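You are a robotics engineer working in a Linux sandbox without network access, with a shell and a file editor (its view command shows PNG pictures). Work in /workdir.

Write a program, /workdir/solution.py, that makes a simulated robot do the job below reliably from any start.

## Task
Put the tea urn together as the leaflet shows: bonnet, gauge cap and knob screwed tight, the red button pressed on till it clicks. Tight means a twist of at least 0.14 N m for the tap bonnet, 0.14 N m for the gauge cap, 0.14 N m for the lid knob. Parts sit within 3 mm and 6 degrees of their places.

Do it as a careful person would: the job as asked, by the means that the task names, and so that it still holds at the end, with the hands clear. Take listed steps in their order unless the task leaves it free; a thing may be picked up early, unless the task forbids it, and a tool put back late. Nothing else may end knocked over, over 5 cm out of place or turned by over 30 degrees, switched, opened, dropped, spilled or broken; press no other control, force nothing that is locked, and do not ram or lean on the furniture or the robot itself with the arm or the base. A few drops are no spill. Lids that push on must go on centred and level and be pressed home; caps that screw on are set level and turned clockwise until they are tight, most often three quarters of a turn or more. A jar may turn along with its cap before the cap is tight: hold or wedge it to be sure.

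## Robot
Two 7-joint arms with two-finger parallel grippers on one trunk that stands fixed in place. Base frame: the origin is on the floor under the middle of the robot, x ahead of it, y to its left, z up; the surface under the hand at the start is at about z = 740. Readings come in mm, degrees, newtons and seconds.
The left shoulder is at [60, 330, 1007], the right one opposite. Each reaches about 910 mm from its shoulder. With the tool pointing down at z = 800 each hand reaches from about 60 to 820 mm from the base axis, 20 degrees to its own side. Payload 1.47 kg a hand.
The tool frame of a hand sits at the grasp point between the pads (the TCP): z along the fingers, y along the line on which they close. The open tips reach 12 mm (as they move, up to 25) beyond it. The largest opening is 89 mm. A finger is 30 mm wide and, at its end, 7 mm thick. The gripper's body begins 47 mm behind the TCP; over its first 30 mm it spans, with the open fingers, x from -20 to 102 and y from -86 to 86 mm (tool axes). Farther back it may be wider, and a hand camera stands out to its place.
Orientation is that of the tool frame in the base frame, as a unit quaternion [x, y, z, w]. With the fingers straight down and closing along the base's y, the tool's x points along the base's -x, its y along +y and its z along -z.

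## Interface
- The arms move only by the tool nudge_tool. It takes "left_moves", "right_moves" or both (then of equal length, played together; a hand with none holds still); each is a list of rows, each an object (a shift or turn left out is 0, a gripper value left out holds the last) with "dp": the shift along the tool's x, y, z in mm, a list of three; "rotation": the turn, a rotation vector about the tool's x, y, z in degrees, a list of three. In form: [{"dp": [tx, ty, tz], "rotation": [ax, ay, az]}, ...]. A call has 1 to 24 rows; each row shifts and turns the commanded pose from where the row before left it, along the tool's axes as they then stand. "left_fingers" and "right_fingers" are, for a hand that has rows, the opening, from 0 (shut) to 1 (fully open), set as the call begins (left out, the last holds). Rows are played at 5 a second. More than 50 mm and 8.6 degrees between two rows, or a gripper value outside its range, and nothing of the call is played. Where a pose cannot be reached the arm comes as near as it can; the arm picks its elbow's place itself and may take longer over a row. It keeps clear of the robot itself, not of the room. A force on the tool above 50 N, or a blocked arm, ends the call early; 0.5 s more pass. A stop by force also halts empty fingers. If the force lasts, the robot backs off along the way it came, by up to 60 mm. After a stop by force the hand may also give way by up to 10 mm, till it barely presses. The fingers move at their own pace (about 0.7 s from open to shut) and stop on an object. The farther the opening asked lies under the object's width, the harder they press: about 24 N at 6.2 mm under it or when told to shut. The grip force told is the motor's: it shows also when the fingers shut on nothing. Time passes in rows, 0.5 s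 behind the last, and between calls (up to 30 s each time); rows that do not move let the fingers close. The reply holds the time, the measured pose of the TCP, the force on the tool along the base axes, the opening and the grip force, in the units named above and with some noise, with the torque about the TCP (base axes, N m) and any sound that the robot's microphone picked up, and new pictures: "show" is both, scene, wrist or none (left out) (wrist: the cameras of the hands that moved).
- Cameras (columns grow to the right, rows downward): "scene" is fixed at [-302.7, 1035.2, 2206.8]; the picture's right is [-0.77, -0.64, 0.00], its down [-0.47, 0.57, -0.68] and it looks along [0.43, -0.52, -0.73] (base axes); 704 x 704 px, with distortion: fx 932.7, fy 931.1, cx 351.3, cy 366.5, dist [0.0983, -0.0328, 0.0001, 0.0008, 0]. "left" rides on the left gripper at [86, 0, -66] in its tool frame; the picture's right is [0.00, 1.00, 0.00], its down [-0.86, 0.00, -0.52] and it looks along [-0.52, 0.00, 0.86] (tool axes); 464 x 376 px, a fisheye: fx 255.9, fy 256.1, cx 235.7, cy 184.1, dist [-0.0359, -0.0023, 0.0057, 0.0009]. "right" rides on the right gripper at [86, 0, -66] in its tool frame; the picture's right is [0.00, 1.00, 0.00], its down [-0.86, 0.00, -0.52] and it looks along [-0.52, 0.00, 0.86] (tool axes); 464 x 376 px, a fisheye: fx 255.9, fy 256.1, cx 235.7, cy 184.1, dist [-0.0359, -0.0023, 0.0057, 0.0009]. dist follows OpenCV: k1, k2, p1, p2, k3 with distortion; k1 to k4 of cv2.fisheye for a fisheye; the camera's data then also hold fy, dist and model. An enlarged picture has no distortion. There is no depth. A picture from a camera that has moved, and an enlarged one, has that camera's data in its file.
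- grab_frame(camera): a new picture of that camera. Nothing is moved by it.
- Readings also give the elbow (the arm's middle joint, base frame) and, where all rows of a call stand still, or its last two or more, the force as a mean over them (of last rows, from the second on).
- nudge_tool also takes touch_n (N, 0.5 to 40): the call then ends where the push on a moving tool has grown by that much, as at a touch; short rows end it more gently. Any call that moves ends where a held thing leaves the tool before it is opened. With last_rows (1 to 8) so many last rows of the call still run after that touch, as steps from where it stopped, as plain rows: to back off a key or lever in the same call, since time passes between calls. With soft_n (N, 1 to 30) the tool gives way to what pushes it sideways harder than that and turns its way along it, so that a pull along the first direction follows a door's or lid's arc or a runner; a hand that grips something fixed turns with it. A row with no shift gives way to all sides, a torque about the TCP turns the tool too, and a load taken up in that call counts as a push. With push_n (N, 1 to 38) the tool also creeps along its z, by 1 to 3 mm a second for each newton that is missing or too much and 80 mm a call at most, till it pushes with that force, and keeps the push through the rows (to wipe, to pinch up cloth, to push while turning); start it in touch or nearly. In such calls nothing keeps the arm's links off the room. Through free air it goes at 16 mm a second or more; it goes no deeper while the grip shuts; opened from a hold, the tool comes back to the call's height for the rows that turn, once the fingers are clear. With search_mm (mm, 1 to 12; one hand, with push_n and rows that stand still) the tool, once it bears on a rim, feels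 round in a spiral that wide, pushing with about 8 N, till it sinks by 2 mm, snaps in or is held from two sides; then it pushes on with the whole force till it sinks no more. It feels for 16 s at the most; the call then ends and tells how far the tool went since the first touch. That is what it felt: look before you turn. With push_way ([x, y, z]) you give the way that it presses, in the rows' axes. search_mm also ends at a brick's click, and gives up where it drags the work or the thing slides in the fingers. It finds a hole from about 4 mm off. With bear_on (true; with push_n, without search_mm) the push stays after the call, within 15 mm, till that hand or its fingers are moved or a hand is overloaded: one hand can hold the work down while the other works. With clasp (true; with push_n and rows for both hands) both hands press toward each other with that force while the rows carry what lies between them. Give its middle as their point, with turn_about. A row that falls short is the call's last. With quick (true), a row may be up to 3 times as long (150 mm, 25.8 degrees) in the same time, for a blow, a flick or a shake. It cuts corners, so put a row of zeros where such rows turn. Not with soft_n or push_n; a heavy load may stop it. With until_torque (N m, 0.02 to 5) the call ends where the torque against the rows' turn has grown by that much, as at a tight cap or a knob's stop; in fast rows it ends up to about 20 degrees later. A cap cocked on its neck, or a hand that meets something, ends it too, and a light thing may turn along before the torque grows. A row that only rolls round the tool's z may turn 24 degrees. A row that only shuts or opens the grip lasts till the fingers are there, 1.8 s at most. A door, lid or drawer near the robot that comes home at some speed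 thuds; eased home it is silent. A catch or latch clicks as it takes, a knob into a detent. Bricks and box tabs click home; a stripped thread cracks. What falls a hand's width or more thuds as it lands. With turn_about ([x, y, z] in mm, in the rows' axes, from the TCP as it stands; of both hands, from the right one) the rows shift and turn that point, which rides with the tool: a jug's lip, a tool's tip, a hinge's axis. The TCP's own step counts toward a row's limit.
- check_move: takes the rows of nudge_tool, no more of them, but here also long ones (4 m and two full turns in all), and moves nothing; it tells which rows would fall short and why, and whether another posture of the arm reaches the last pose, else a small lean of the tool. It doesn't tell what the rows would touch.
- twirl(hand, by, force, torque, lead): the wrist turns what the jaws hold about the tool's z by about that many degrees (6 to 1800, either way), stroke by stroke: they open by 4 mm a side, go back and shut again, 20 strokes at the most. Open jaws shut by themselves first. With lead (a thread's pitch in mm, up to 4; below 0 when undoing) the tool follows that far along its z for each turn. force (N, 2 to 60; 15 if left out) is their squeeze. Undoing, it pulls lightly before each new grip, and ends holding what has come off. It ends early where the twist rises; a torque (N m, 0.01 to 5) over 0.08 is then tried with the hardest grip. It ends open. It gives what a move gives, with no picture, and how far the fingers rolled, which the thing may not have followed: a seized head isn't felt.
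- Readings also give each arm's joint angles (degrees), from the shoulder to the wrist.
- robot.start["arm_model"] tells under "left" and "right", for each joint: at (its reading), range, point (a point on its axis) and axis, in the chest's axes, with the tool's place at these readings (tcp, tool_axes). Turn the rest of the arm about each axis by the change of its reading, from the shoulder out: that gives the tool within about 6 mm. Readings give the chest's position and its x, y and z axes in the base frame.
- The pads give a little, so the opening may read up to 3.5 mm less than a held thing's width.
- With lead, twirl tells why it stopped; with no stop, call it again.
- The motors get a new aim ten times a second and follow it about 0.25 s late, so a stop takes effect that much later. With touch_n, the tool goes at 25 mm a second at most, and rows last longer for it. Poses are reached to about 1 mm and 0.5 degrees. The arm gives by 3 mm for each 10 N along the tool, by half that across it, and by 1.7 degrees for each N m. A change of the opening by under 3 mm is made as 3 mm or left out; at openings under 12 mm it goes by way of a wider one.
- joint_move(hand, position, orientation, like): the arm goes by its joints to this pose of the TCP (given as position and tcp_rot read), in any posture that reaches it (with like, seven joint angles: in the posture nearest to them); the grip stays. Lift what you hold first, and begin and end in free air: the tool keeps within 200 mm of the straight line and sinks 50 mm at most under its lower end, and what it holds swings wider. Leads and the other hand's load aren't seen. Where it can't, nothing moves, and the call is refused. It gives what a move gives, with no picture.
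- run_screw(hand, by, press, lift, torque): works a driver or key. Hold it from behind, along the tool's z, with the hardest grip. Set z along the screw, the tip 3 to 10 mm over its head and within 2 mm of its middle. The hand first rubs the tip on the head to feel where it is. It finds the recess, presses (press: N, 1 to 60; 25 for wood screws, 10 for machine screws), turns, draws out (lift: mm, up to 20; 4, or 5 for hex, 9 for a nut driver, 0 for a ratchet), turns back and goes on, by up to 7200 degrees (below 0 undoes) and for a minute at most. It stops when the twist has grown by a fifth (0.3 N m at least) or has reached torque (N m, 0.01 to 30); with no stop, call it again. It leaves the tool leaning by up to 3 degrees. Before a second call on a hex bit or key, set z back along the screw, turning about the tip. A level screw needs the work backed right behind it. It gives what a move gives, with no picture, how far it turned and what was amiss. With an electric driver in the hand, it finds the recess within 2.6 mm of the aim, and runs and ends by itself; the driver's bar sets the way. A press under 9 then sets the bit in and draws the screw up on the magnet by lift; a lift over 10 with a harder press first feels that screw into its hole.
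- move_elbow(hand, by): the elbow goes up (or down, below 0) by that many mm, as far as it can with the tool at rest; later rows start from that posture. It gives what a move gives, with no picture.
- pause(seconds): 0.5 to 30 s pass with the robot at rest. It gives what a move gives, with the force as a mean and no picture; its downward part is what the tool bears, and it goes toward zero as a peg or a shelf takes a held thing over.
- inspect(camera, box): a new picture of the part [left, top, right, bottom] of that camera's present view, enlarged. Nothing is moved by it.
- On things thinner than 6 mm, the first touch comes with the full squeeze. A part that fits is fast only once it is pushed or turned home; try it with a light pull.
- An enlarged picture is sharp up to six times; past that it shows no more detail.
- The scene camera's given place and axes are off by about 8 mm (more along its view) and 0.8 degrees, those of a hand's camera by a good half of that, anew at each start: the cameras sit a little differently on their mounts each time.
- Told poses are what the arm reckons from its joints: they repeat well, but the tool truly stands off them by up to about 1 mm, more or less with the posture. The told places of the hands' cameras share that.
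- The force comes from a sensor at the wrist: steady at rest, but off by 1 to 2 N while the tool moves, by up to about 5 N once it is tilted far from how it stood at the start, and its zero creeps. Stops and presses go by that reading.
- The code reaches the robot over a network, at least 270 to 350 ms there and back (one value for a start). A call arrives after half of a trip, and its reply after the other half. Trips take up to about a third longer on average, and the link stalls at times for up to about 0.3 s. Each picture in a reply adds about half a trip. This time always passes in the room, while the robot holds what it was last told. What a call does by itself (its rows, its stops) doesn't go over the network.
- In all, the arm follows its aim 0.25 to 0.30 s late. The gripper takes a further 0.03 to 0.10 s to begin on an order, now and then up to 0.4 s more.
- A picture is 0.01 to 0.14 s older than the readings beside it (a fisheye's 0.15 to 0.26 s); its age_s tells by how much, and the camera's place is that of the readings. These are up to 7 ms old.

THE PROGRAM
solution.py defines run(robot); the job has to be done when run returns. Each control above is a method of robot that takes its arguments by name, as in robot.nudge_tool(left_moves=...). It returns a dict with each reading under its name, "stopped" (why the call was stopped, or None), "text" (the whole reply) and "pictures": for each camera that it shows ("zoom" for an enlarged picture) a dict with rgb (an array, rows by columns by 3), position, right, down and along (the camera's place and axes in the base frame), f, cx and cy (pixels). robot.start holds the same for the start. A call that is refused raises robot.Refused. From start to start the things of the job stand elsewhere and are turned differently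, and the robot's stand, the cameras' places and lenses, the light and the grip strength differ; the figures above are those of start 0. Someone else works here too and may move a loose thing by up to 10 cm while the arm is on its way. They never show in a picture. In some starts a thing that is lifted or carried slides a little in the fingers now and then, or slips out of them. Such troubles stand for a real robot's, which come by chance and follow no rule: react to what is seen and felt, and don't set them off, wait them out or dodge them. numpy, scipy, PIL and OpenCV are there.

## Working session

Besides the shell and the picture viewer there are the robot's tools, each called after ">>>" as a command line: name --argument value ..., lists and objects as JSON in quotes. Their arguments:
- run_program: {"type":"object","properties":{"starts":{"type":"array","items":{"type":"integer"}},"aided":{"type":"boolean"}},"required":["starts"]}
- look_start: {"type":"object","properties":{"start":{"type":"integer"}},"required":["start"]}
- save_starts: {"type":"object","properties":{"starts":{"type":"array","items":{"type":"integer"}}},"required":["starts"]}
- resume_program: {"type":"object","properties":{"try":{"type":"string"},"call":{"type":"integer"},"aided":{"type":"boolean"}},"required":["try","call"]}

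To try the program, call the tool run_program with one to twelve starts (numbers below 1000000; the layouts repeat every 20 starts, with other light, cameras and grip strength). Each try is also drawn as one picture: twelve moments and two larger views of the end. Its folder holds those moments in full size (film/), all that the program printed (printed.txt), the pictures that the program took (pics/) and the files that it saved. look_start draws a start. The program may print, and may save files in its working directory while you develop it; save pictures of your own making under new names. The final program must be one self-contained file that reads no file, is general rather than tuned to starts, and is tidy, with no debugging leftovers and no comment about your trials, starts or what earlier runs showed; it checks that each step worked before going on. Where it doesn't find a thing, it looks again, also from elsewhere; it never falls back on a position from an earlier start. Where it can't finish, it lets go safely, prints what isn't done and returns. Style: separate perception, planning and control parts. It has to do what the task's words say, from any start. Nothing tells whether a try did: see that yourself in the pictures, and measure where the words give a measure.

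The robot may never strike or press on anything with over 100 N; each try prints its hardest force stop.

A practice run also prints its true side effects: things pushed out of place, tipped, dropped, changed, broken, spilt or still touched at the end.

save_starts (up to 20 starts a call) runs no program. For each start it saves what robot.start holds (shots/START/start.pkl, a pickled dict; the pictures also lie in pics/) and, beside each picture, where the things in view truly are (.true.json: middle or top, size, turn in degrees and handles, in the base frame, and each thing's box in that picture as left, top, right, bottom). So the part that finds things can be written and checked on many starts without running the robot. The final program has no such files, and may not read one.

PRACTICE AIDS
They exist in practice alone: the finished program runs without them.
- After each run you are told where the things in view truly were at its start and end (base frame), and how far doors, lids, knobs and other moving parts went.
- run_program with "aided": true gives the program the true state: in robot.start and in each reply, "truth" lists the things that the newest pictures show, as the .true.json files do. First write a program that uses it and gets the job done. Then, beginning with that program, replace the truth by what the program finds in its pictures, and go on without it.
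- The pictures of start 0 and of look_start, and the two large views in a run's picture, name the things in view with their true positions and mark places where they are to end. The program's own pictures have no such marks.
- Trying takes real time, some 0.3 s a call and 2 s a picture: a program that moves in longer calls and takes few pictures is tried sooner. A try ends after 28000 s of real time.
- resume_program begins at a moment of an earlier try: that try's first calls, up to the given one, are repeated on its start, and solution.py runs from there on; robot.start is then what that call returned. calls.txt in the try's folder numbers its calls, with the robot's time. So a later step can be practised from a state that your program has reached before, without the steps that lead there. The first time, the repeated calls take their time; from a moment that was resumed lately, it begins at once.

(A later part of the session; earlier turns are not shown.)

View /workdir/view/a.png

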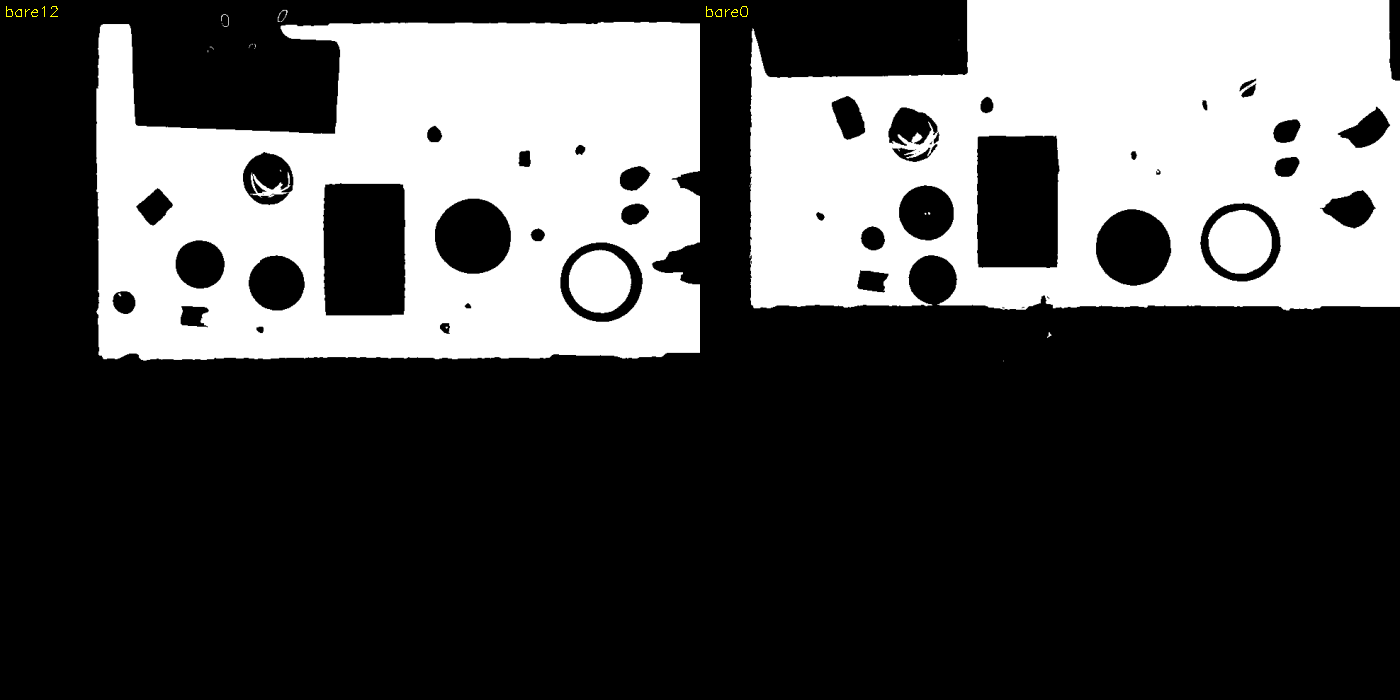

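```bash
cd /workdir; wc -l src/*; cat src/00_geometry.py src/10_models.py
```

```text
  235 src/00_geometry.py
  190 src/10_models.py
  308 src/20_perception.py
  253 src/30_planning.py
  125 src/40_control.py
  102 src/45_grip.py
  112 src/50_job.py
 1325 total
"""Puts the tea urn together in the leaflet's order.

Parts of this file: geometry, models, perception, planning, control, the job.
Units are mm, degrees, newtons and N m. A pose is a 4 x 4 matrix in the base frame.
"""
import itertools
import math
from dataclasses import dataclass, field
from functools import cached_property

import cv2
import numpy as np
from scipy.optimize import linear_sum_assignment
from scipy.spatial.transform import Rotation

# ======================================================================================
# Geometry
# ======================================================================================

UP = np.array([0.0, 0.0, 1.0])


def shift(x=0.0, y=0.0, z=0.0):
    pose = np.eye(4)
    pose[:3, 3] = x, y, z
    return pose


def turn(x=0.0, y=0.0, z=0.0):
    """The turn given by a rotation vector in degrees."""
    pose = np.eye(4)
    pose[:3, :3] = cv2.Rodrigues(np.radians([x, y, z]))[0]
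    return pose


def nudge(values):
    """The pose of six values: a shift and a rotation vector."""
    return shift(*values[:3]) @ turn(*values[3:6])


def about(point, pose):
    """The same motion with this point for its origin."""
    return shift(*point) @ pose @ shift(*np.negative(point))


def inverse(pose):
    return np.linalg.inv(pose)


def apply(pose, points):
    return np.asarray(points, float) @ pose[:3, :3].T + pose[:3, 3]


def place_of(pose):
    return pose[:3, 3].copy()


def rotation_of(pose):
    return np.degrees(Rotation.from_matrix(pose[:3, :3]).as_rotvec())


def yaw_of(pose):
    return math.degrees(math.atan2(pose[1, 0], pose[0, 0]))


def tilt_of(pose):
    return math.degrees(math.acos(np.clip(pose[2, 2], -1, 1)))


def wrap(angle, period=360.0):
    return (angle + period / 2) % period - period / 2


def norm(vector):
    return float(np.linalg.norm(vector))


def unit(vectors):
    return vectors / (np.linalg.norm(vectors, axis=-1, keepdims=True) + 1e-12)


def blend(first, second, share):
    """The pose that lies this share of the straight way from one pose to another."""
    pose = first @ turn(*(share * rotation_of(inverse(first) @ second)))
    pose[:3, 3] = (1 - share) * first[:3, 3] + share * second[:3, 3]
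    return pose


def mismatch(first, second):
    """How far two poses are apart, a degree counting as a millimetre and a half."""
    return max(norm((first - second)[:3, 3]), 1.5 * norm(rotation_of(inverse(first) @ second)))


def line(first, last, step, swivel=8.0):
    """Poses along the straight way, at most a step and a swivel apart, the first left out."""
    count = math.ceil(max(norm((last - first)[:3, 3]) / step, norm(rotation_of(inverse(first) @ last)) / swivel, 1))
    return [blend(first, last, (i + 1) / count) for i in range(count)]


def attitude(yaw, pitch=0.0):
    """Fingers down. At yaw 0 the camera is on the robot's side; pitch leans the hand to that side."""
    return turn(z=yaw) @ turn(y=180 - pitch)


@dataclass(frozen=True)
class Tube:
    """An upright cylinder, hollow if it has an inner radius."""
    outer: float
    low: float
    high: float
    inner: float = 0.0
    at: tuple = (0.0, 0.0)

    def distance(self, points):
        radius = np.hypot(points[..., 0] - self.at[0], points[..., 1] - self.at[1])
        across = np.maximum(radius - self.outer, self.inner - radius) if self.inner else radius - self.outer
        along = np.maximum(self.low - points[..., 2], points[..., 2] - self.high)
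        return np.hypot(np.maximum(across, 0), np.maximum(along, 0)) + np.minimum(np.maximum(across, along), 0)

    def outline(self, eye):
        """Its two flanks, as an eye at this place sees them."""
        towards = eye[:2] - self.at
        lean = math.acos(min(1.0, self.outer / max(norm(towards), 1e-6)))
        angles = math.atan2(towards[1], towards[0]) + np.array([-lean, lean])
        sides = np.add(self.at, self.outer * np.stack([np.cos(angles), np.sin(angles)], axis=1))
        return np.vstack([segment((*side, self.low), (*side, self.high)) for side in sides])

    def skin(self, step):
        return np.vstack([circle(self.outer, z, self.at, step)[:, :3] for z in spaced(self.low, self.high, step)])


@dataclass(frozen=True)
class Block:
    """A box given by its spans along x, y and z."""
    x: tuple
    y: tuple
    z: tuple

    def distance(self, points):
        spans = np.sort([self.x, self.y, self.z])
        beyond = np.maximum(spans[:, 0] - points, points - spans[:, 1])
        return np.linalg.norm(np.maximum(beyond, 0), axis=-1) + np.minimum(beyond.max(axis=-1), 0)

    def skin(self, step):
        points = np.array(list(itertools.product(*(spaced(*span, step) for span in (self.x, self.y, self.z)))))
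        return points[self.distance(points) > -1e-6]


@dataclass(frozen=True)
class Puck:
    """An upright cylinder with rounded edges. One that is open below stands on something else."""
    outer: float
    low: float
    high: float
    rounding: float
    open_below: bool = False

    def distance(self, points):
        core = Tube(self.outer - self.rounding, self.low + self.rounding, self.high - self.rounding)
        return core.distance(points) - self.rounding

    def skin(self, step):
        return Tube(self.outer, self.low, self.high).skin(step)

    def outline(self, eye):
        rows = circle(self.outer, (self.low + self.high) / 2)
        outward = rows[:, :3] * (1, 1, 0) / self.outer
        towards = eye - rows[:, :3]
        slope = np.arctan2(-(towards * outward).sum(axis=1), towards[:, 2])
        rows[:, :3] = outward * (self.outer - self.rounding * (1 - np.cos(slope)))[:, None]
        rows[:, 2] = np.where(slope > 0, self.high - self.rounding, self.low + self.rounding) + self.rounding * np.sin(slope)
        flanks = Tube(self.outer, self.low + self.rounding, self.high - self.rounding).outline(eye)
        return np.vstack([rows[slope > 0] if self.open_below else rows, flanks])


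def spaced(first, last, step):
    return np.linspace(first, last, math.ceil(abs(last - first) / step) + 1)


def circle(radius, z, at=(0.0, 0.0), step=None):
    """Edge points of a level circle, as rows of place and direction."""
    count = math.ceil(2 * math.pi * radius / step) if step else int(24 + radius)
    angle = np.arange(count) * 2 * math.pi / count
    cos, sin = np.cos(angle), np.sin(angle)
    return np.stack([at[0] + radius * cos, at[1] + radius * sin, 0 * cos + z, -sin, cos, 0 * cos], axis=1)


def segment(first, last):
    first, last = np.array(first, float), np.array(last, float)
    count = int(4 + norm(last - first) / 4)
    shares = np.linspace(0.1, 0.9, count)[:, None]
    return np.hstack([first + shares * (last - first), np.tile(unit(last - first), (count, 1))])


def rectangle(x, y, z):
    corners = [(x[0], y[0], z), (x[1], y[0], z), (x[1], y[1], z), (x[0], y[1], z)]
    return np.vstack([segment(corners[i - 1], corners[i]) for i in range(4)])


@dataclass(frozen=True)
class Shape:
    """Solids (they hide things and are kept clear of) and the edges that show in pictures.

    Pucks show their outlines, and the tubes listed as rounds their flanks, wherever the eye is.
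    """
    solids: list
    edges: list = ()
    rounds: list = ()

    def distance(self, points):
        return np.min([solid.distance(points) for solid in self.solids], axis=0)

    def skin(self, step=8.0):
        return np.vstack([solid.skin(step) for solid in self.solids])

    @cached_property
    def size(self):
        """How far it reaches from its origin."""
        return float(np.linalg.norm(self.skin(40), axis=1).max())

    def outline(self, eye):
        """The edge points that an eye at this place in the shape's frame would look for."""
        pucks = [solid for solid in self.solids if isinstance(solid, Puck)]
        return np.vstack([*self.edges, *(body.outline(eye) for body in (*pucks, *self.rounds))])

    def hides(self, points, eye):
        """Which points this shape hides from the eye, all in its own frame."""
        ways = unit(eye - points)
        ends = np.linalg.norm(eye - points, axis=1) - 5
        gone, hidden = np.full(len(points), 1.0), np.zeros(len(points), bool)
        for _ in range(40):
            clear = self.distance(points + gone[:, None] * ways)
            hidden |= (clear < -0.15) & (gone < ends)
            gone += np.maximum(clear, 0.7)
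        return hidden


# ======================================================================================
# Models: the urn, its parts and the hand
# ======================================================================================

TABLE = 740.0

# The urn's frame lies on the table under the middle of its body; the tap points along -x.
TAP, GAUGE, MIDDLE = (-140.0, 0.0), (0.0, -110.0), (0.0, 0.0)
TAP_TOP, GAUGE_TOP, SOCKET_TOP, RIM_TOP, LEDGE = 145.0, 256.0, 125.0, 251.0, 232.5


def both(span):
    return span, (-span[1], -span[0])


def mouth(outer, inner, top, depth, at=MIDDLE):
    wall = Tube(outer, top - depth, top, inner, at)
    return Shape([wall], [circle(outer, top, at), circle(inner, top, at)], [wall])


def hub_disc(radius, height):
    hub = Tube(9, 3, height, 5)
    return Shape([Tube(radius, 0, 3, 5), hub], [circle(radius, 3), circle(9, height), circle(5, height)], [hub])


PLATE = Shape([Block((-185, 85), (-80, 80), (0, 6))],
              [segment((-185, -80, z), (-185, 80, z)) for z in (0, 6)]
              + [segment((-185, y, 6), (-60, y, 6)) for y in (-80, 80)])
TAP_MOUTH = mouth(12.6, 9.9, TAP_TOP, 17, TAP)
GAUGE_MOUTH = mouth(10.5, 7.9, GAUGE_TOP, 16, GAUGE)
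GAUGE_SOCKET = mouth(10.5, 7.9, SOCKET_TOP, 16, GAUGE)
RIM = Shape([Tube(83.5, 228, RIM_TOP, 81), Tube(83.5, 228, LEDGE, 72)], [circle(83.5, RIM_TOP), circle(72, LEDGE)])
URN = Shape(
    [*PLATE.solids, *RIM.solids, Tube(75, 0, 110), Tube(75, 110, LEDGE, 72),
     Tube(12.6, 112, TAP_TOP, 9.9, TAP), Tube(6, 98, 112, 0, TAP), Block((-130, -70), (-7, 7), (116, 130)),
     Tube(10.5, 236, GAUGE_TOP, 7.9, GAUGE), Block((-5, 5), (-100, -82), (238, 247)),
     Tube(10.5, 103, SOCKET_TOP, 7.9, GAUGE), Block((-4, 4), (-100, -72), (110, 120))],
    [*PLATE.edges, *RIM.edges, *TAP_MOUTH.edges, *GAUGE_MOUTH.edges])

PAN = Shape(
    [Block((-37.4, 37.4), (-27.9, 27.9), (0, 3))]
    + [Block(x, (-27.9, 27.9), (0, 20)) for x in both((34.5, 37.4))]
    + [Block((-37.4, 37.4), y, (0, 20)) for y in both((25, 27.9))],
    [rectangle((-37.4, 37.4), (-27.9, 27.9), z) for z in (0, 20)] + [rectangle((-34.5, 34.5), (-25, 25), 20)])
GRID = Shape(
    [Block((-33.5, 33.5), (-24, 24), (11, 14))]
    + [Block((-33.5, 33.5), y, (0, 14)) for y in both((21, 24))]
    + [Block(x, (-8, 8), (14, 27)) for x in both((29.5, 33.5))],
    [rectangle((-33.5, 33.5), (-24, 24), 14)] + [rectangle(x, (-8, 8), 27) for x in both((29.5, 33.5))])
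PLUNGER = Shape([Puck(8.2, 0, 12, 0.1), Puck(4.05, 11, 46, 1.4, open_below=True)])
SPRING = Shape([Puck(7.05, 0.3, 12.5, 0.1)])
BONNET = Shape([Puck(16.9, 0, 16.3, 2)], [circle(4.7, 16.3)])
BUTTON = Shape([Puck(10.9, 0, 14, 1.6)])
GLASS = Shape([Tube(6, 0, 155, 3)], [circle(6, 155), circle(3.2, 155), circle(6, 0)], [Tube(6, 0, 155)])
HOLDER = Shape([Block((-25, 25), (-25, 25), (0, 35))], [rectangle((-25, 25), (-25, 25), 35)])
CAP = Shape([Puck(15, 0, 27.8, 1.3)])
STEM = Shape([Tube(25, 0, 5), Tube(13, 52, 55), Tube(4.5, 0, 118), Tube(3, 0, 122)],
             [circle(25, 5), circle(13, 55), circle(3, 122)], [Tube(4.5, 12, 52), Tube(4.5, 55, 118)])
BASKET = Shape([Tube(55, 0, 45, 53), Tube(55, 0, 3.5, 5)], [circle(55, 45), circle(4.9, 3.5), circle(55, 0)])
RING = Shape([Tube(79.5, 0, 10, 72)], [circle(radius, z) for radius in (72, 79.5) for z in (0, 10)])
LID = Shape([Tube(79.7, 0, 3), Tube(40, 0, 14), Tube(10, 0, 29), Tube(2.5, 0, 39)],
            [circle(79.7, 3), circle(10, 29), circle(2.5, 39)], [Tube(10, 19, 29), Tube(2.5, 29, 39)])
KNOB = Shape([Puck(18, 0, 22, 2)])

# The upper ends of fitted parts that others go over, in the parts' own frames.
PLUNGER_TIP = Shape([Puck(4.05, 28, 46, 1.4, open_below=True)])
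STEM_TIP = Shape([Tube(4.5, 100, 118), Tube(3, 100, 122)], [circle(3, 122)], [Tube(4.5, 104, 118)])
STUD = Shape(LID.solids[2:], LID.edges[1:], LID.rounds)


@dataclass(frozen=True)
class Gate:
    """Something that a part has to pass on its way down."""
    shape: Shape
    level: float                    # how high the part's foot is when the two meet
    place: tuple = (0.0, 0.0, 0.0)  # of the shape, in the urn's frame


@dataclass(frozen=True, eq=False)
class Part:
    """A part of the urn. Its frame lies in the middle of its foot."""
    name: str
    shape: Shape
    site: tuple            # where its foot belongs, in the urn's frame
    gates: tuple
    width: float           # what the pads take between them
    floor: float           # how far down on it the finger tips may reach
    pitches: tuple         # how far the hand may lean while it holds it
    grips: tuple = ((0.0, 0.0),)
    oblong: bool = False
    colour: str = None     # for telling it from things of like shape
    stands: float = 0.0    # height of its foot above the table while it waits
    drop: float = 0.0      # how far above its site the fingers have to let it go
    thread: float = 0.0    # how far it sinks as it is screwed on
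    lead: float = 2.0      # how far it sinks with each turn
    push: float = 4.0      # how hard it is pressed down as it is tightened
    aside: float = 0.0     # how far it is held aside so that it doesn't hide its gates

    @cached_property
    def skin(self):
        return self.shape.skin()

    @property
    def radius(self):
        return float(np.hypot(*self.skin[:, :2].T).max())

    @property
    def height(self):
        return float(self.skin[:, 2].max())

    @property
    def rest(self):
        """How high its foot is at the end of the way down."""
        return self.site[2] + self.drop + self.thread

    @property
    def hover(self):
        """Where it is held, from its site, while the hand looks at both."""
        foot = 290 if self.aside else self.gates[0].level + 12 + 0.4 * self.radius
        return np.array([-30.0 * self.oblong, 0, foot - self.site[2]])

    @property
    def entry(self):
        """From where the hand comes to that place: the pan and its grid go in under the tap."""
        return np.array([-32.0 * self.oblong, 0, 0])


PAN_SITE, PLUNGER_SITE, STEM_SITE, LID_SITE = (*TAP, 6), (*TAP, 122), (*MIDDLE, 110), (*MIDDLE, 242.7)
OVER_STEM, INTO_RIM = (Gate(STEM_TIP, 232, STEM_SITE),), (Gate(RIM, RIM_TOP),)
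LEANING, ANY_LEAN = (10, 18), (0, 12, 24)
PARTS = [
    Part("drip pan", PAN, PAN_SITE, (Gate(PLATE, 12),),
         width=56, floor=9, pitches=(32,), grips=((-29, 0),), oblong=True),
    Part("drip grid", GRID, (*TAP, 10), (Gate(PAN, 26, PAN_SITE),),
         width=16, floor=18.3, pitches=(28,), grips=((-31.5, 0),), oblong=True),
    Part("tap plunger", PLUNGER, PLUNGER_SITE, (Gate(TAP_MOUTH, TAP_TOP),),
         width=8, floor=30, pitches=LEANING),
    Part("tap spring", SPRING, (*TAP, 134), (Gate(PLUNGER_TIP, 168, PLUNGER_SITE),),
         width=14, floor=5, pitches=LEANING, drop=8),
    Part("tap bonnet", BONNET, (*TAP, 136), (Gate(PLUNGER_TIP, 156, PLUNGER_SITE), Gate(TAP_MOUTH, TAP_TOP)),
         width=34, floor=2.5, pitches=LEANING, colour="black", thread=6),
    Part("red tap button", BUTTON, (*TAP, 159), (Gate(PLUNGER_TIP, 168, PLUNGER_SITE),),
         width=22, floor=3, pitches=LEANING, colour="red"),
    Part("gauge tube", GLASS, (*GAUGE, 116), (Gate(GAUGE_MOUTH, GAUGE_TOP), Gate(GAUGE_SOCKET, SOCKET_TOP)),
         width=12, floor=141, pitches=ANY_LEAN, stands=5, drop=3),
    Part("gauge cap", CAP, (*GAUGE, 247), (Gate(GAUGE_MOUTH, GAUGE_TOP),),
         width=30, floor=12, pitches=ANY_LEAN, colour="blue", thread=6),
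    Part("pump stem", STEM, STEM_SITE, INTO_RIM,
         width=9, floor=100, pitches=ANY_LEAN),
    Part("leaf basket", BASKET, (*MIDDLE, 165), OVER_STEM,
         width=5, floor=34, pitches=(0,), grips=((0, 53), (0, -53)), drop=15, aside=60),
    Part("white filter disc", hub_disc(49, 32), (*MIDDLE, 169), OVER_STEM,
         width=18, floor=17, pitches=(0,), aside=55),
    Part("water spreader", hub_disc(57, 16), (*MIDDLE, 210), OVER_STEM,
         width=18, floor=5, pitches=(0, 12), aside=60),
    Part("sealing ring", RING, (*MIDDLE, LEDGE), INTO_RIM,
         width=9, floor=5, pitches=(0,), grips=((0, 75), (0, -75)), drop=15),
    Part("urn lid", LID, LID_SITE, INTO_RIM,
         width=20, floor=19, pitches=(0, 12), aside=35),
    Part("lid knob", KNOB, (*MIDDLE, 271.5), (Gate(STUD, 281.5, LID_SITE),),
         width=36, floor=5, pitches=ANY_LEAN, colour="black", thread=5, lead=1.25, push=14),
]
(DRIP_PAN, DRIP_GRID, TAP_PLUNGER, TAP_SPRING, TAP_BONNET, TAP_BUTTON, GAUGE_TUBE, GAUGE_CAP, PUMP_STEM,
 LEAF_BASKET, FILTER_DISC, SPREADER, SEALING_RING, URN_LID, LID_KNOB) = PARTS

CAMERA_PLACE = np.array([86.0, 0.0, -66.0])
FULL_OPENING = 88.8
PAD_HALF_WIDTH = 16.0


def tip_reach(gap):
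    """How far the finger tips reach beyond the TCP: they swing on links 55 mm long."""
    return math.sqrt(55 ** 2 - (35.5 - (FULL_OPENING - gap) / 2) ** 2) - 30.0


def hand_shape(gap):
    """The gripper with its camera, in the tool frame."""
    tip, side = tip_reach(gap), gap / 2
    solids = [Block((-26, 26), (-51, 51), (-85, -47)), Block((-37, 37), (-51, 51), (-185, -85)),
              Block((-56, -32), (-17, 17), (-120, -83)), Block((90, 110), (-13, 13), (-100, -67)),
              Block((37, 90), (-13, 13), (-125, -80))]
    joint, knuckle = np.array([side + 11, tip - 47]), np.array([48 + 0.385 * gap, -44 - 0.34 * gap])
    solids += [Block((-16, 16), y, (tip - 41, tip)) for y in both((side, side + 7))]
    solids += [Block((-11, 11), y, (tip - 54, tip - 9)) for y in both((side, side + 14))]
    for share in np.linspace(0, 1, 4):
        y, z = joint + share * (knuckle - joint)
        solids += [Block((-10, 10), span, (z - 12, z + 7)) for span in both((y - 7, y + 7))]
    return Shape(solids)
```

```bash
cd /workdir; cat src/20_perception.py
```

```text
# ======================================================================================
# Perception: fitting the models' edges to pictures
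# ======================================================================================

def edge_field(image, floor):
    """The direction of the edge at each pixel, its angle doubled; about 1 long where the edge is clear."""
    dx, dy = (cv2.Sobel(image, cv2.CV_32F, *order, scale=1 / 8) for order in ((1, 0), (0, 1)))
    xx, yy, xy = ((a * b).sum(axis=2) for a, b in ((dx, dx), (dy, dy), (dx, dy)))
    return np.dstack([yy - xx, -2 * xy]) / (xx + yy + floor ** 2)[..., None]


def doubled(directions):
    """Directions in a plane, in the form in which an edge field holds them."""
    x, y = unit(directions).T
    return np.stack([x * x - y * y, 2 * x * y], axis=1)


class View:
    """One picture with its camera."""

    def __init__(self, picture, tool, mount, blockers=()):
        self.rgb = picture["rgb"]
        self.fisheye = picture.get("model") == "fisheye"
        self.focal = np.array([picture["f"], picture.get("fy", picture["f"])])
        self.centre = np.array([picture["cx"], picture["cy"]])
        self.bend = picture.get("dist")
        self.told = shift(*apply(tool, CAMERA_PLACE))
        self.told[:3, :3] = Rotation.from_matrix(np.stack([picture[k] for k in ("right", "down", "along")], 1)).as_matrix()
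        self.pose = self.told @ mount
        self.blockers = list(blockers)
        self.grain = 1.0 if self.fisheye else 1.6
        self.image = cv2.GaussianBlur(np.sqrt(self.rgb.astype(np.float32) * 255), (0, 0), 0.75 * self.grain)
        steps = np.linalg.norm(self.image[:, 1:] - self.image[:, :-1], axis=2)
        self.noise = max(float(np.percentile(steps, 35)), 0.3)

    def pixels(self, points):
        """Where points given in the camera's frame show."""
        if self.fisheye:
            off = np.hypot(points[..., 0], points[..., 1]) + 1e-9
            angle = np.arctan2(off, points[..., 2])
            flat = points[..., :2] * (angle * np.polyval([*self.bend[::-1], 1], angle ** 2) / off)[..., None]
        else:
            flat = points[..., :2] / np.maximum(points[..., 2:], 1.0)
        return flat * self.focal + self.centre

    def project(self, points):
        return self.pixels(apply(inverse(self.pose), points))

    def inside(self, pixels, margin=3):
        height, width = self.rgb.shape[:2]
        within = (pixels > margin).all(-1) & (pixels < (width - 1 - margin, height - 1 - margin)).all(-1)
        return within & (np.linalg.norm(pixels - self.centre, axis=-1) < 250) if self.fisheye else within

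    def tint(self):
        """Each pixel's brightness, redness and blueness, counted from those of the blue table."""
        red, green, blue = cv2.split(np.log(cv2.GaussianBlur(self.rgb.astype(np.float32), (0, 0), 1.0) + 4))
        tint = np.dstack([green, red - green, blue - green])
        return tint - np.median(tint[abs(blue - red - np.percentile(blue - red, 88)) < 0.08], axis=0)

    def clear(self):
        """One for the pixels in which no blocker shows, else zero."""
        mask = np.ones(self.rgb.shape[:2], np.float32)
        for shape, pose in self.blockers:
            for solid in shape.solids:
                points = apply(inverse(self.pose) @ pose, solid.skin(15))
                points = points[unit(points)[:, 2] > 0.3]
                if len(points):
                    cv2.fillConvexPoly(mask, cv2.convexHull(self.pixels(points).astype(np.int32)), 0)
        return cv2.erode(mask, np.ones((5, 5), np.uint8))

    def edge_points(self, shape, pose):
        """The shape's edge points, in its own frame, that this view should show."""
        eye = apply(inverse(pose), place_of(self.pose))
        rows = shape.outline(eye)
        rows = rows[self.inside(self.project(apply(pose, rows[:, :3])))]
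        for blocker, where in [(shape, pose), *self.blockers]:
            back = inverse(where)
            rows = rows[~blocker.hides(apply(back @ pose, rows[:, :3]), apply(back, place_of(self.pose)))]
        return rows

    def nearest_edges(self, pixels, normals, reach):
        """How far along each normal the best edge lies, and how far it stands out of the noise."""
        offsets = np.arange(-reach - 1, reach + 1.01, 0.5) * self.grain
        spots = (pixels[:, None] + normals[:, None] * offsets[:, None]).astype(np.float32)
        along = np.stack([-normals[:, 1], normals[:, 0]], 1)[:, None].astype(np.float32) * self.grain
        profile = sum(cv2.remap(self.image, spots + k * along, None, cv2.INTER_CUBIC, borderMode=cv2.BORDER_REPLICATE)
                      for k in (-1, 0, 1)) / 3
        slope = np.linalg.norm(profile[:, 2:] - profile[:, :-2], axis=2) / self.grain
        before, here, after, offsets = slope[:, :-2], slope[:, 1:-1], slope[:, 2:], offsets[2:-2]
        merit = here * (here >= after) * (here > before) * np.exp(-0.5 * (offsets / (0.6 * reach * self.grain)) ** 2)
        best = np.arange(len(pixels)), merit.argmax(axis=1)
        fine = 0.25 * (before[best] - after[best]) / np.minimum(before[best] - 2 * here[best] + after[best], -1e-6)
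        found = merit[best] > 0
        return (offsets[best[1]] / self.grain + fine) * found, here[best] * found / self.noise


@dataclass
class Fit:
    values: np.ndarray
    doubt: np.ndarray
    support: float


def fit_edges(sightings, model, spread, values, reaches):
    """Finds the values for which the shapes' edges lie on the edges in the pictures.

    Sightings are pairs of view and shape. model(values) sets the views' poses, if it has a say in
    them, and gives each shape's pose. The values are expected within their spread around zero.
    """
    def project(trial, ahead=0.0):
        return [view.project(apply(pose, rows[:, :3] + ahead * rows[:, 3:])) / view.grain
                for (view, _), pose, rows in zip(sightings, model(trial), edges)]

    for reach in reaches:
        edges = [view.edge_points(shape, pose) for (view, shape), pose in zip(sightings, model(values))]
        if sum(map(len, edges)) < 12:
            return Fit(values, spread, 0.0)
        pixels = project(values)
        normals = [unit(ahead - here)[:, ::-1] * (1, -1) for here, ahead in zip(pixels, project(values, 0.1))]
        found = [view.nearest_edges(here * view.grain, normal, reach)
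                 for (view, _), here, normal in zip(sightings, pixels, normals) if len(here)]
        offsets, strengths = (np.concatenate(column) for column in zip(*found))
        pixels, normals = np.vstack(pixels), np.vstack(normals)
        slopes = np.stack([((np.vstack(project(values + step)) - pixels) * normals).sum(1) / 0.01
                           for step in 0.01 * np.eye(len(values))], axis=1)
        trust = np.clip(strengths / 3 - 0.6, 0, 1)
        step = np.zeros(len(values))
        for _ in range(6):
            misses = offsets - slopes @ step
            weights = trust / (1 + (misses / (0.25 * reach)) ** 2) ** 2
            normal_matrix = slopes.T @ (slopes * weights[:, None]) + np.diag(spread ** -2)
            step = np.linalg.solve(normal_matrix, slopes.T @ (weights * offsets) - values / spread ** 2)
        values = values + step
    model(values)
    return Fit(values, np.sqrt(np.diag(np.linalg.inv(normal_matrix))), float(np.mean(trust * (abs(misses) < 0.9))))


def scan(view, shape, model, spread):
    """Of a grid of values, the ones at which most of the shape's edges run along edges in the picture."""
    pose = model(0 * spread)
    rows = view.edge_points(shape, pose)
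    if len(rows) < 12:
        return 0 * spread
    pixels = view.project(apply(pose, rows[:, :3]))
    ways = doubled(view.project(apply(pose, rows[:, :3] + 0.1 * rows[:, 3:])) - pixels)
    slopes = np.stack([view.project(apply(model(values), rows[:, :3])) - pixels for values in np.diag(spread)])
    sweeps = np.sqrt((slopes ** 2).sum(axis=2).mean(axis=1))
    step = 1.5 * view.grain
    while np.prod(2 * (3 * sweeps // step) + 1) > 9000:
        step *= 1.1
    grid = np.array(list(itertools.product(*(np.arange(-(3 * sweep // step), 3 * sweep // step + 1) * step / sweep
                                             for sweep in sweeps))))
    spots = (pixels + np.tensordot(grid, slopes, 1)).astype(np.float32)
    edges = cv2.GaussianBlur(edge_field(view.image, 3 * view.noise), (0, 0), step / 2)
    scores = (cv2.remap(edges, spots, None, cv2.INTER_LINEAR) * ways).sum(axis=2).mean(axis=1)
    return grid[np.argmax(scores / max(scores.max(), 1e-3) - 0.02 * (grid ** 2).sum(axis=1))] * spread


def refine(views, shape, pose, spread, pivot=(0, 0, 0)):
    """Fits a shape's pose and tells the share of its edges that show.

    The spread tells how far it may shift along its own axes and turn about them, at the pivot.
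    """
    free = np.flatnonzero(spread)
    spread = np.array(spread, float)[free]

    def moved(values):
        return pose @ about(pivot, nudge(np.eye(6)[free].T @ values))

    fit = fit_edges([(view, shape) for view in views], lambda values: [moved(values)] * len(views), spread,
                    scan(views[0], shape, moved, spread), (6, 4, 3, 2, 1.5))
    return moved(fit.values), fit.support


# Brightness, redness and blueness of surfaces, counted from the table's.
PALETTE = {"table": (0, 0, 0), "grey": (0.1, 0.2, -0.18), "black": (-0.6, 0.18, -0.15),
           "red": (-0.5, 1.1, -0.2), "blue": (-0.3, -0.3, 0.3), "green": (0, 0, -0.9)}


def likeness(tint, colour):
    """How sure it is that a tint is of this colour rather than of another one."""
    odds = {name: np.exp(-np.linalg.norm((tint - values) * (0.4, 1, 1), axis=-1) / 0.05) for name, values in PALETTE.items()}
    return odds[colour] / sum(odds.values())


class Chart:
    """Several views, laid onto level planes over a patch of the table."""

    def __init__(self, views, low, high, step):
        self.views, self.step = views, step
        self.x, self.y = (np.arange(low[i], high[i], 4 * step)[:, None] + step * np.arange(4) for i in range(2))
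        self.nodes = np.meshgrid(self.x.mean(axis=1), self.y.mean(axis=1))
        self.x, self.y = self.x.ravel(), self.y.ravel()
        self.clears, self.tints = [view.clear() for view in views], [view.tint() for view in views]
        self.planes = {}

    def laid(self, layers, height):
        """For each view, its layer on the plane at this height, and how well it sees each spot."""
        nodes = np.dstack([*self.nodes, np.full_like(self.nodes[0], TABLE + height)])
        for view, layer, clear in zip(self.views, layers, self.clears):
            pixels = view.project(nodes)
            near = view.inside(pixels, 6) * np.minimum(1, 450 / np.linalg.norm(nodes - place_of(view.pose), axis=2)) ** 3
            pixels, near = (cv2.resize(coarse.astype(np.float32), None, fx=4, fy=4) for coarse in (pixels, near))
            flat, seen = (cv2.remap(image, pixels, None, cv2.INTER_LINEAR) for image in (layer, clear))
            yield flat, (seen * near)[..., None]

    def edges(self, height):
        if height not in self.planes:
            total, count = 0.0, 0.15
            for view, (flat, weight) in zip(self.views, self.laid([view.image for view in self.views], height)):
                total, count = total + weight * edge_field(flat, 4 * view.noise), count + weight
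            self.planes[height] = total / count
        return self.planes[height]

    def tint(self, height):
        laid = list(self.laid(self.tints, height))
        return sum(flat * weight for flat, weight in laid) / (sum(weight for _, weight in laid) + 1e-3)

    @cached_property
    def bare(self):
        """Where at least one view shows the table itself."""
        return np.any([(np.linalg.norm(flat[..., 1:], axis=2) < 0.1) & (weight[..., 0] > 0.1)
                       for flat, weight in self.laid(self.tints, 0)], axis=0)

    def gather(self, layer, offsets, weights):
        """For each spot, the weighted sum of the layer at these offsets from it."""
        cells = np.round(offsets[:, :2] / self.step).astype(int)
        half = abs(cells).max()
        kernel = np.zeros((2 * half + 1, 2 * half + 1), np.float32)
        np.add.at(kernel, tuple((cells + half).T[::-1]), weights)
        return cv2.filter2D(layer.astype(np.float32), -1, kernel, borderType=cv2.BORDER_CONSTANT)

    def match(self, shape, yaw=0.0):
        """For each spot, how well the shape's level edges would fit if it stood there."""
        rows = shape.outline(500 * UP)
        rows = rows[(abs(rows[:, 5]) < 0.1) & ~shape.hides(rows[:, :3], 500 * UP)]
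        places, ways = apply(turn(z=yaw), rows[:, :3]), doubled(apply(turn(z=yaw), rows[:, 3:])[:, :2])
        heights = np.round(places[:, 2])
        return sum(self.gather(self.edges(height)[..., i], places[heights == height], ways[heights == height, i])
                   for height in np.unique(heights) for i in range(2)) / len(rows)

    def spot(self, row, column):
        return shift(self.x[column], self.y[row], TABLE)

    def peaks(self, scores, count):
        """Rows and columns of the highest local peaks."""
        peaks = np.argwhere(scores >= cv2.dilate(scores, np.ones((15, 15), np.uint8)))
        return peaks[np.argsort(-scores[tuple(peaks.T)])[:count]]


def find_rim(views, low, high, step):
    """Where the urn stands, roughly, and how well its rim fits there."""
    chart = Chart(views, low, high, step)
    scores = chart.match(RIM)
    return chart.spot(*chart.peaks(scores, 1)[0]), float(scores.max())


def rate_spots(chart, part):
    """For each spot, how well the part would fit there, and at which yaw. The tube is known by its holder."""
    shape = HOLDER if part.stands else part.shape
    yaws = np.arange(0, 180 if part.oblong else 90 if part.stands else 1, 6)
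    matches = np.stack([chart.match(shape, yaw) for yaw in yaws])
    around = circle(np.hypot(*shape.skin()[:, :2].T).max() + 9, 0)
    scores = matches.max(axis=0) * np.minimum(1, 0.25 + chart.gather(chart.bare, around, 1 / len(around)))
    if part.colour:
        tint = cv2.GaussianBlur(chart.tint(0.7 * part.height), (0, 0), 0.3 * part.radius / chart.step)
        scores *= 0.25 + 0.75 * likeness(tint, part.colour)
    return scores.astype(np.float32), yaws[matches.argmax(axis=0)]


def find_parts(chart, parts):
    """Shares out the likely spots among the parts. Gives each part's pose and score."""
    ratings = [rate_spots(chart, part) for part in parts]
    spots, reach = [], int(12 / chart.step)
    for peak in itertools.chain(*zip(*(chart.peaks(scores, 3) for scores, _ in ratings))):
        if all(norm(peak - spot) > 2 * reach for spot in spots):
            spots.append(peak)

    def best_near(scores, spot):
        low = np.maximum(spot - reach, 0)
        window = scores[low[0]:spot[0] + reach + 1, low[1]:spot[1] + reach + 1]
        return tuple(low + np.unravel_index(window.argmax(), window.shape))

    merits = np.array([[scores[best_near(scores, spot)] for spot in spots] for scores, _ in ratings])
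    found = {}
    for index, choice in zip(*linear_sum_assignment(-np.maximum(merits, 0.2))):
        part, (scores, yaws) = parts[index], ratings[index]
        cell = best_near(scores, spots[choice])
        found[part] = chart.spot(*cell) @ shift(z=part.stands) @ turn(z=yaws[cell]), float(scores[cell])
    return found


def calibrate(views, urn):
    """How a camera sits on its mount, and where the urn stands, from views of the urn from all sides."""
    def model(values):
        for view in views:
            view.pose = view.told @ nudge(values[:6])
        return [urn @ nudge([*values[6:8], 0, 0, 0, values[8]])] * len(views)

    spread = np.array([6, 6, 6, 0.6, 0.6, 0.6, 20, 20, 2])
    model(0 * spread)
    misses = [place_of(inverse(urn) @ find_rim([view], place_of(urn) - 140, place_of(urn) + 140, 2.0)[0])[:2] for view in views]
    slopes = [np.hstack([-(inverse(urn) @ view.told)[:2, :3], np.zeros((2, 3)), np.eye(2, 3)]) for view in views]
    first = np.linalg.lstsq(np.vstack(slopes), np.concatenate(misses), rcond=0.05)[0]
    fit = fit_edges([(view, URN) for view in views], model, spread, first, (14, 12, 10, 8, 6, 4, 3, 2, 1.5, 1.5))
    return nudge(fit.values[:6]), model(fit.values)[0], fit.support
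```

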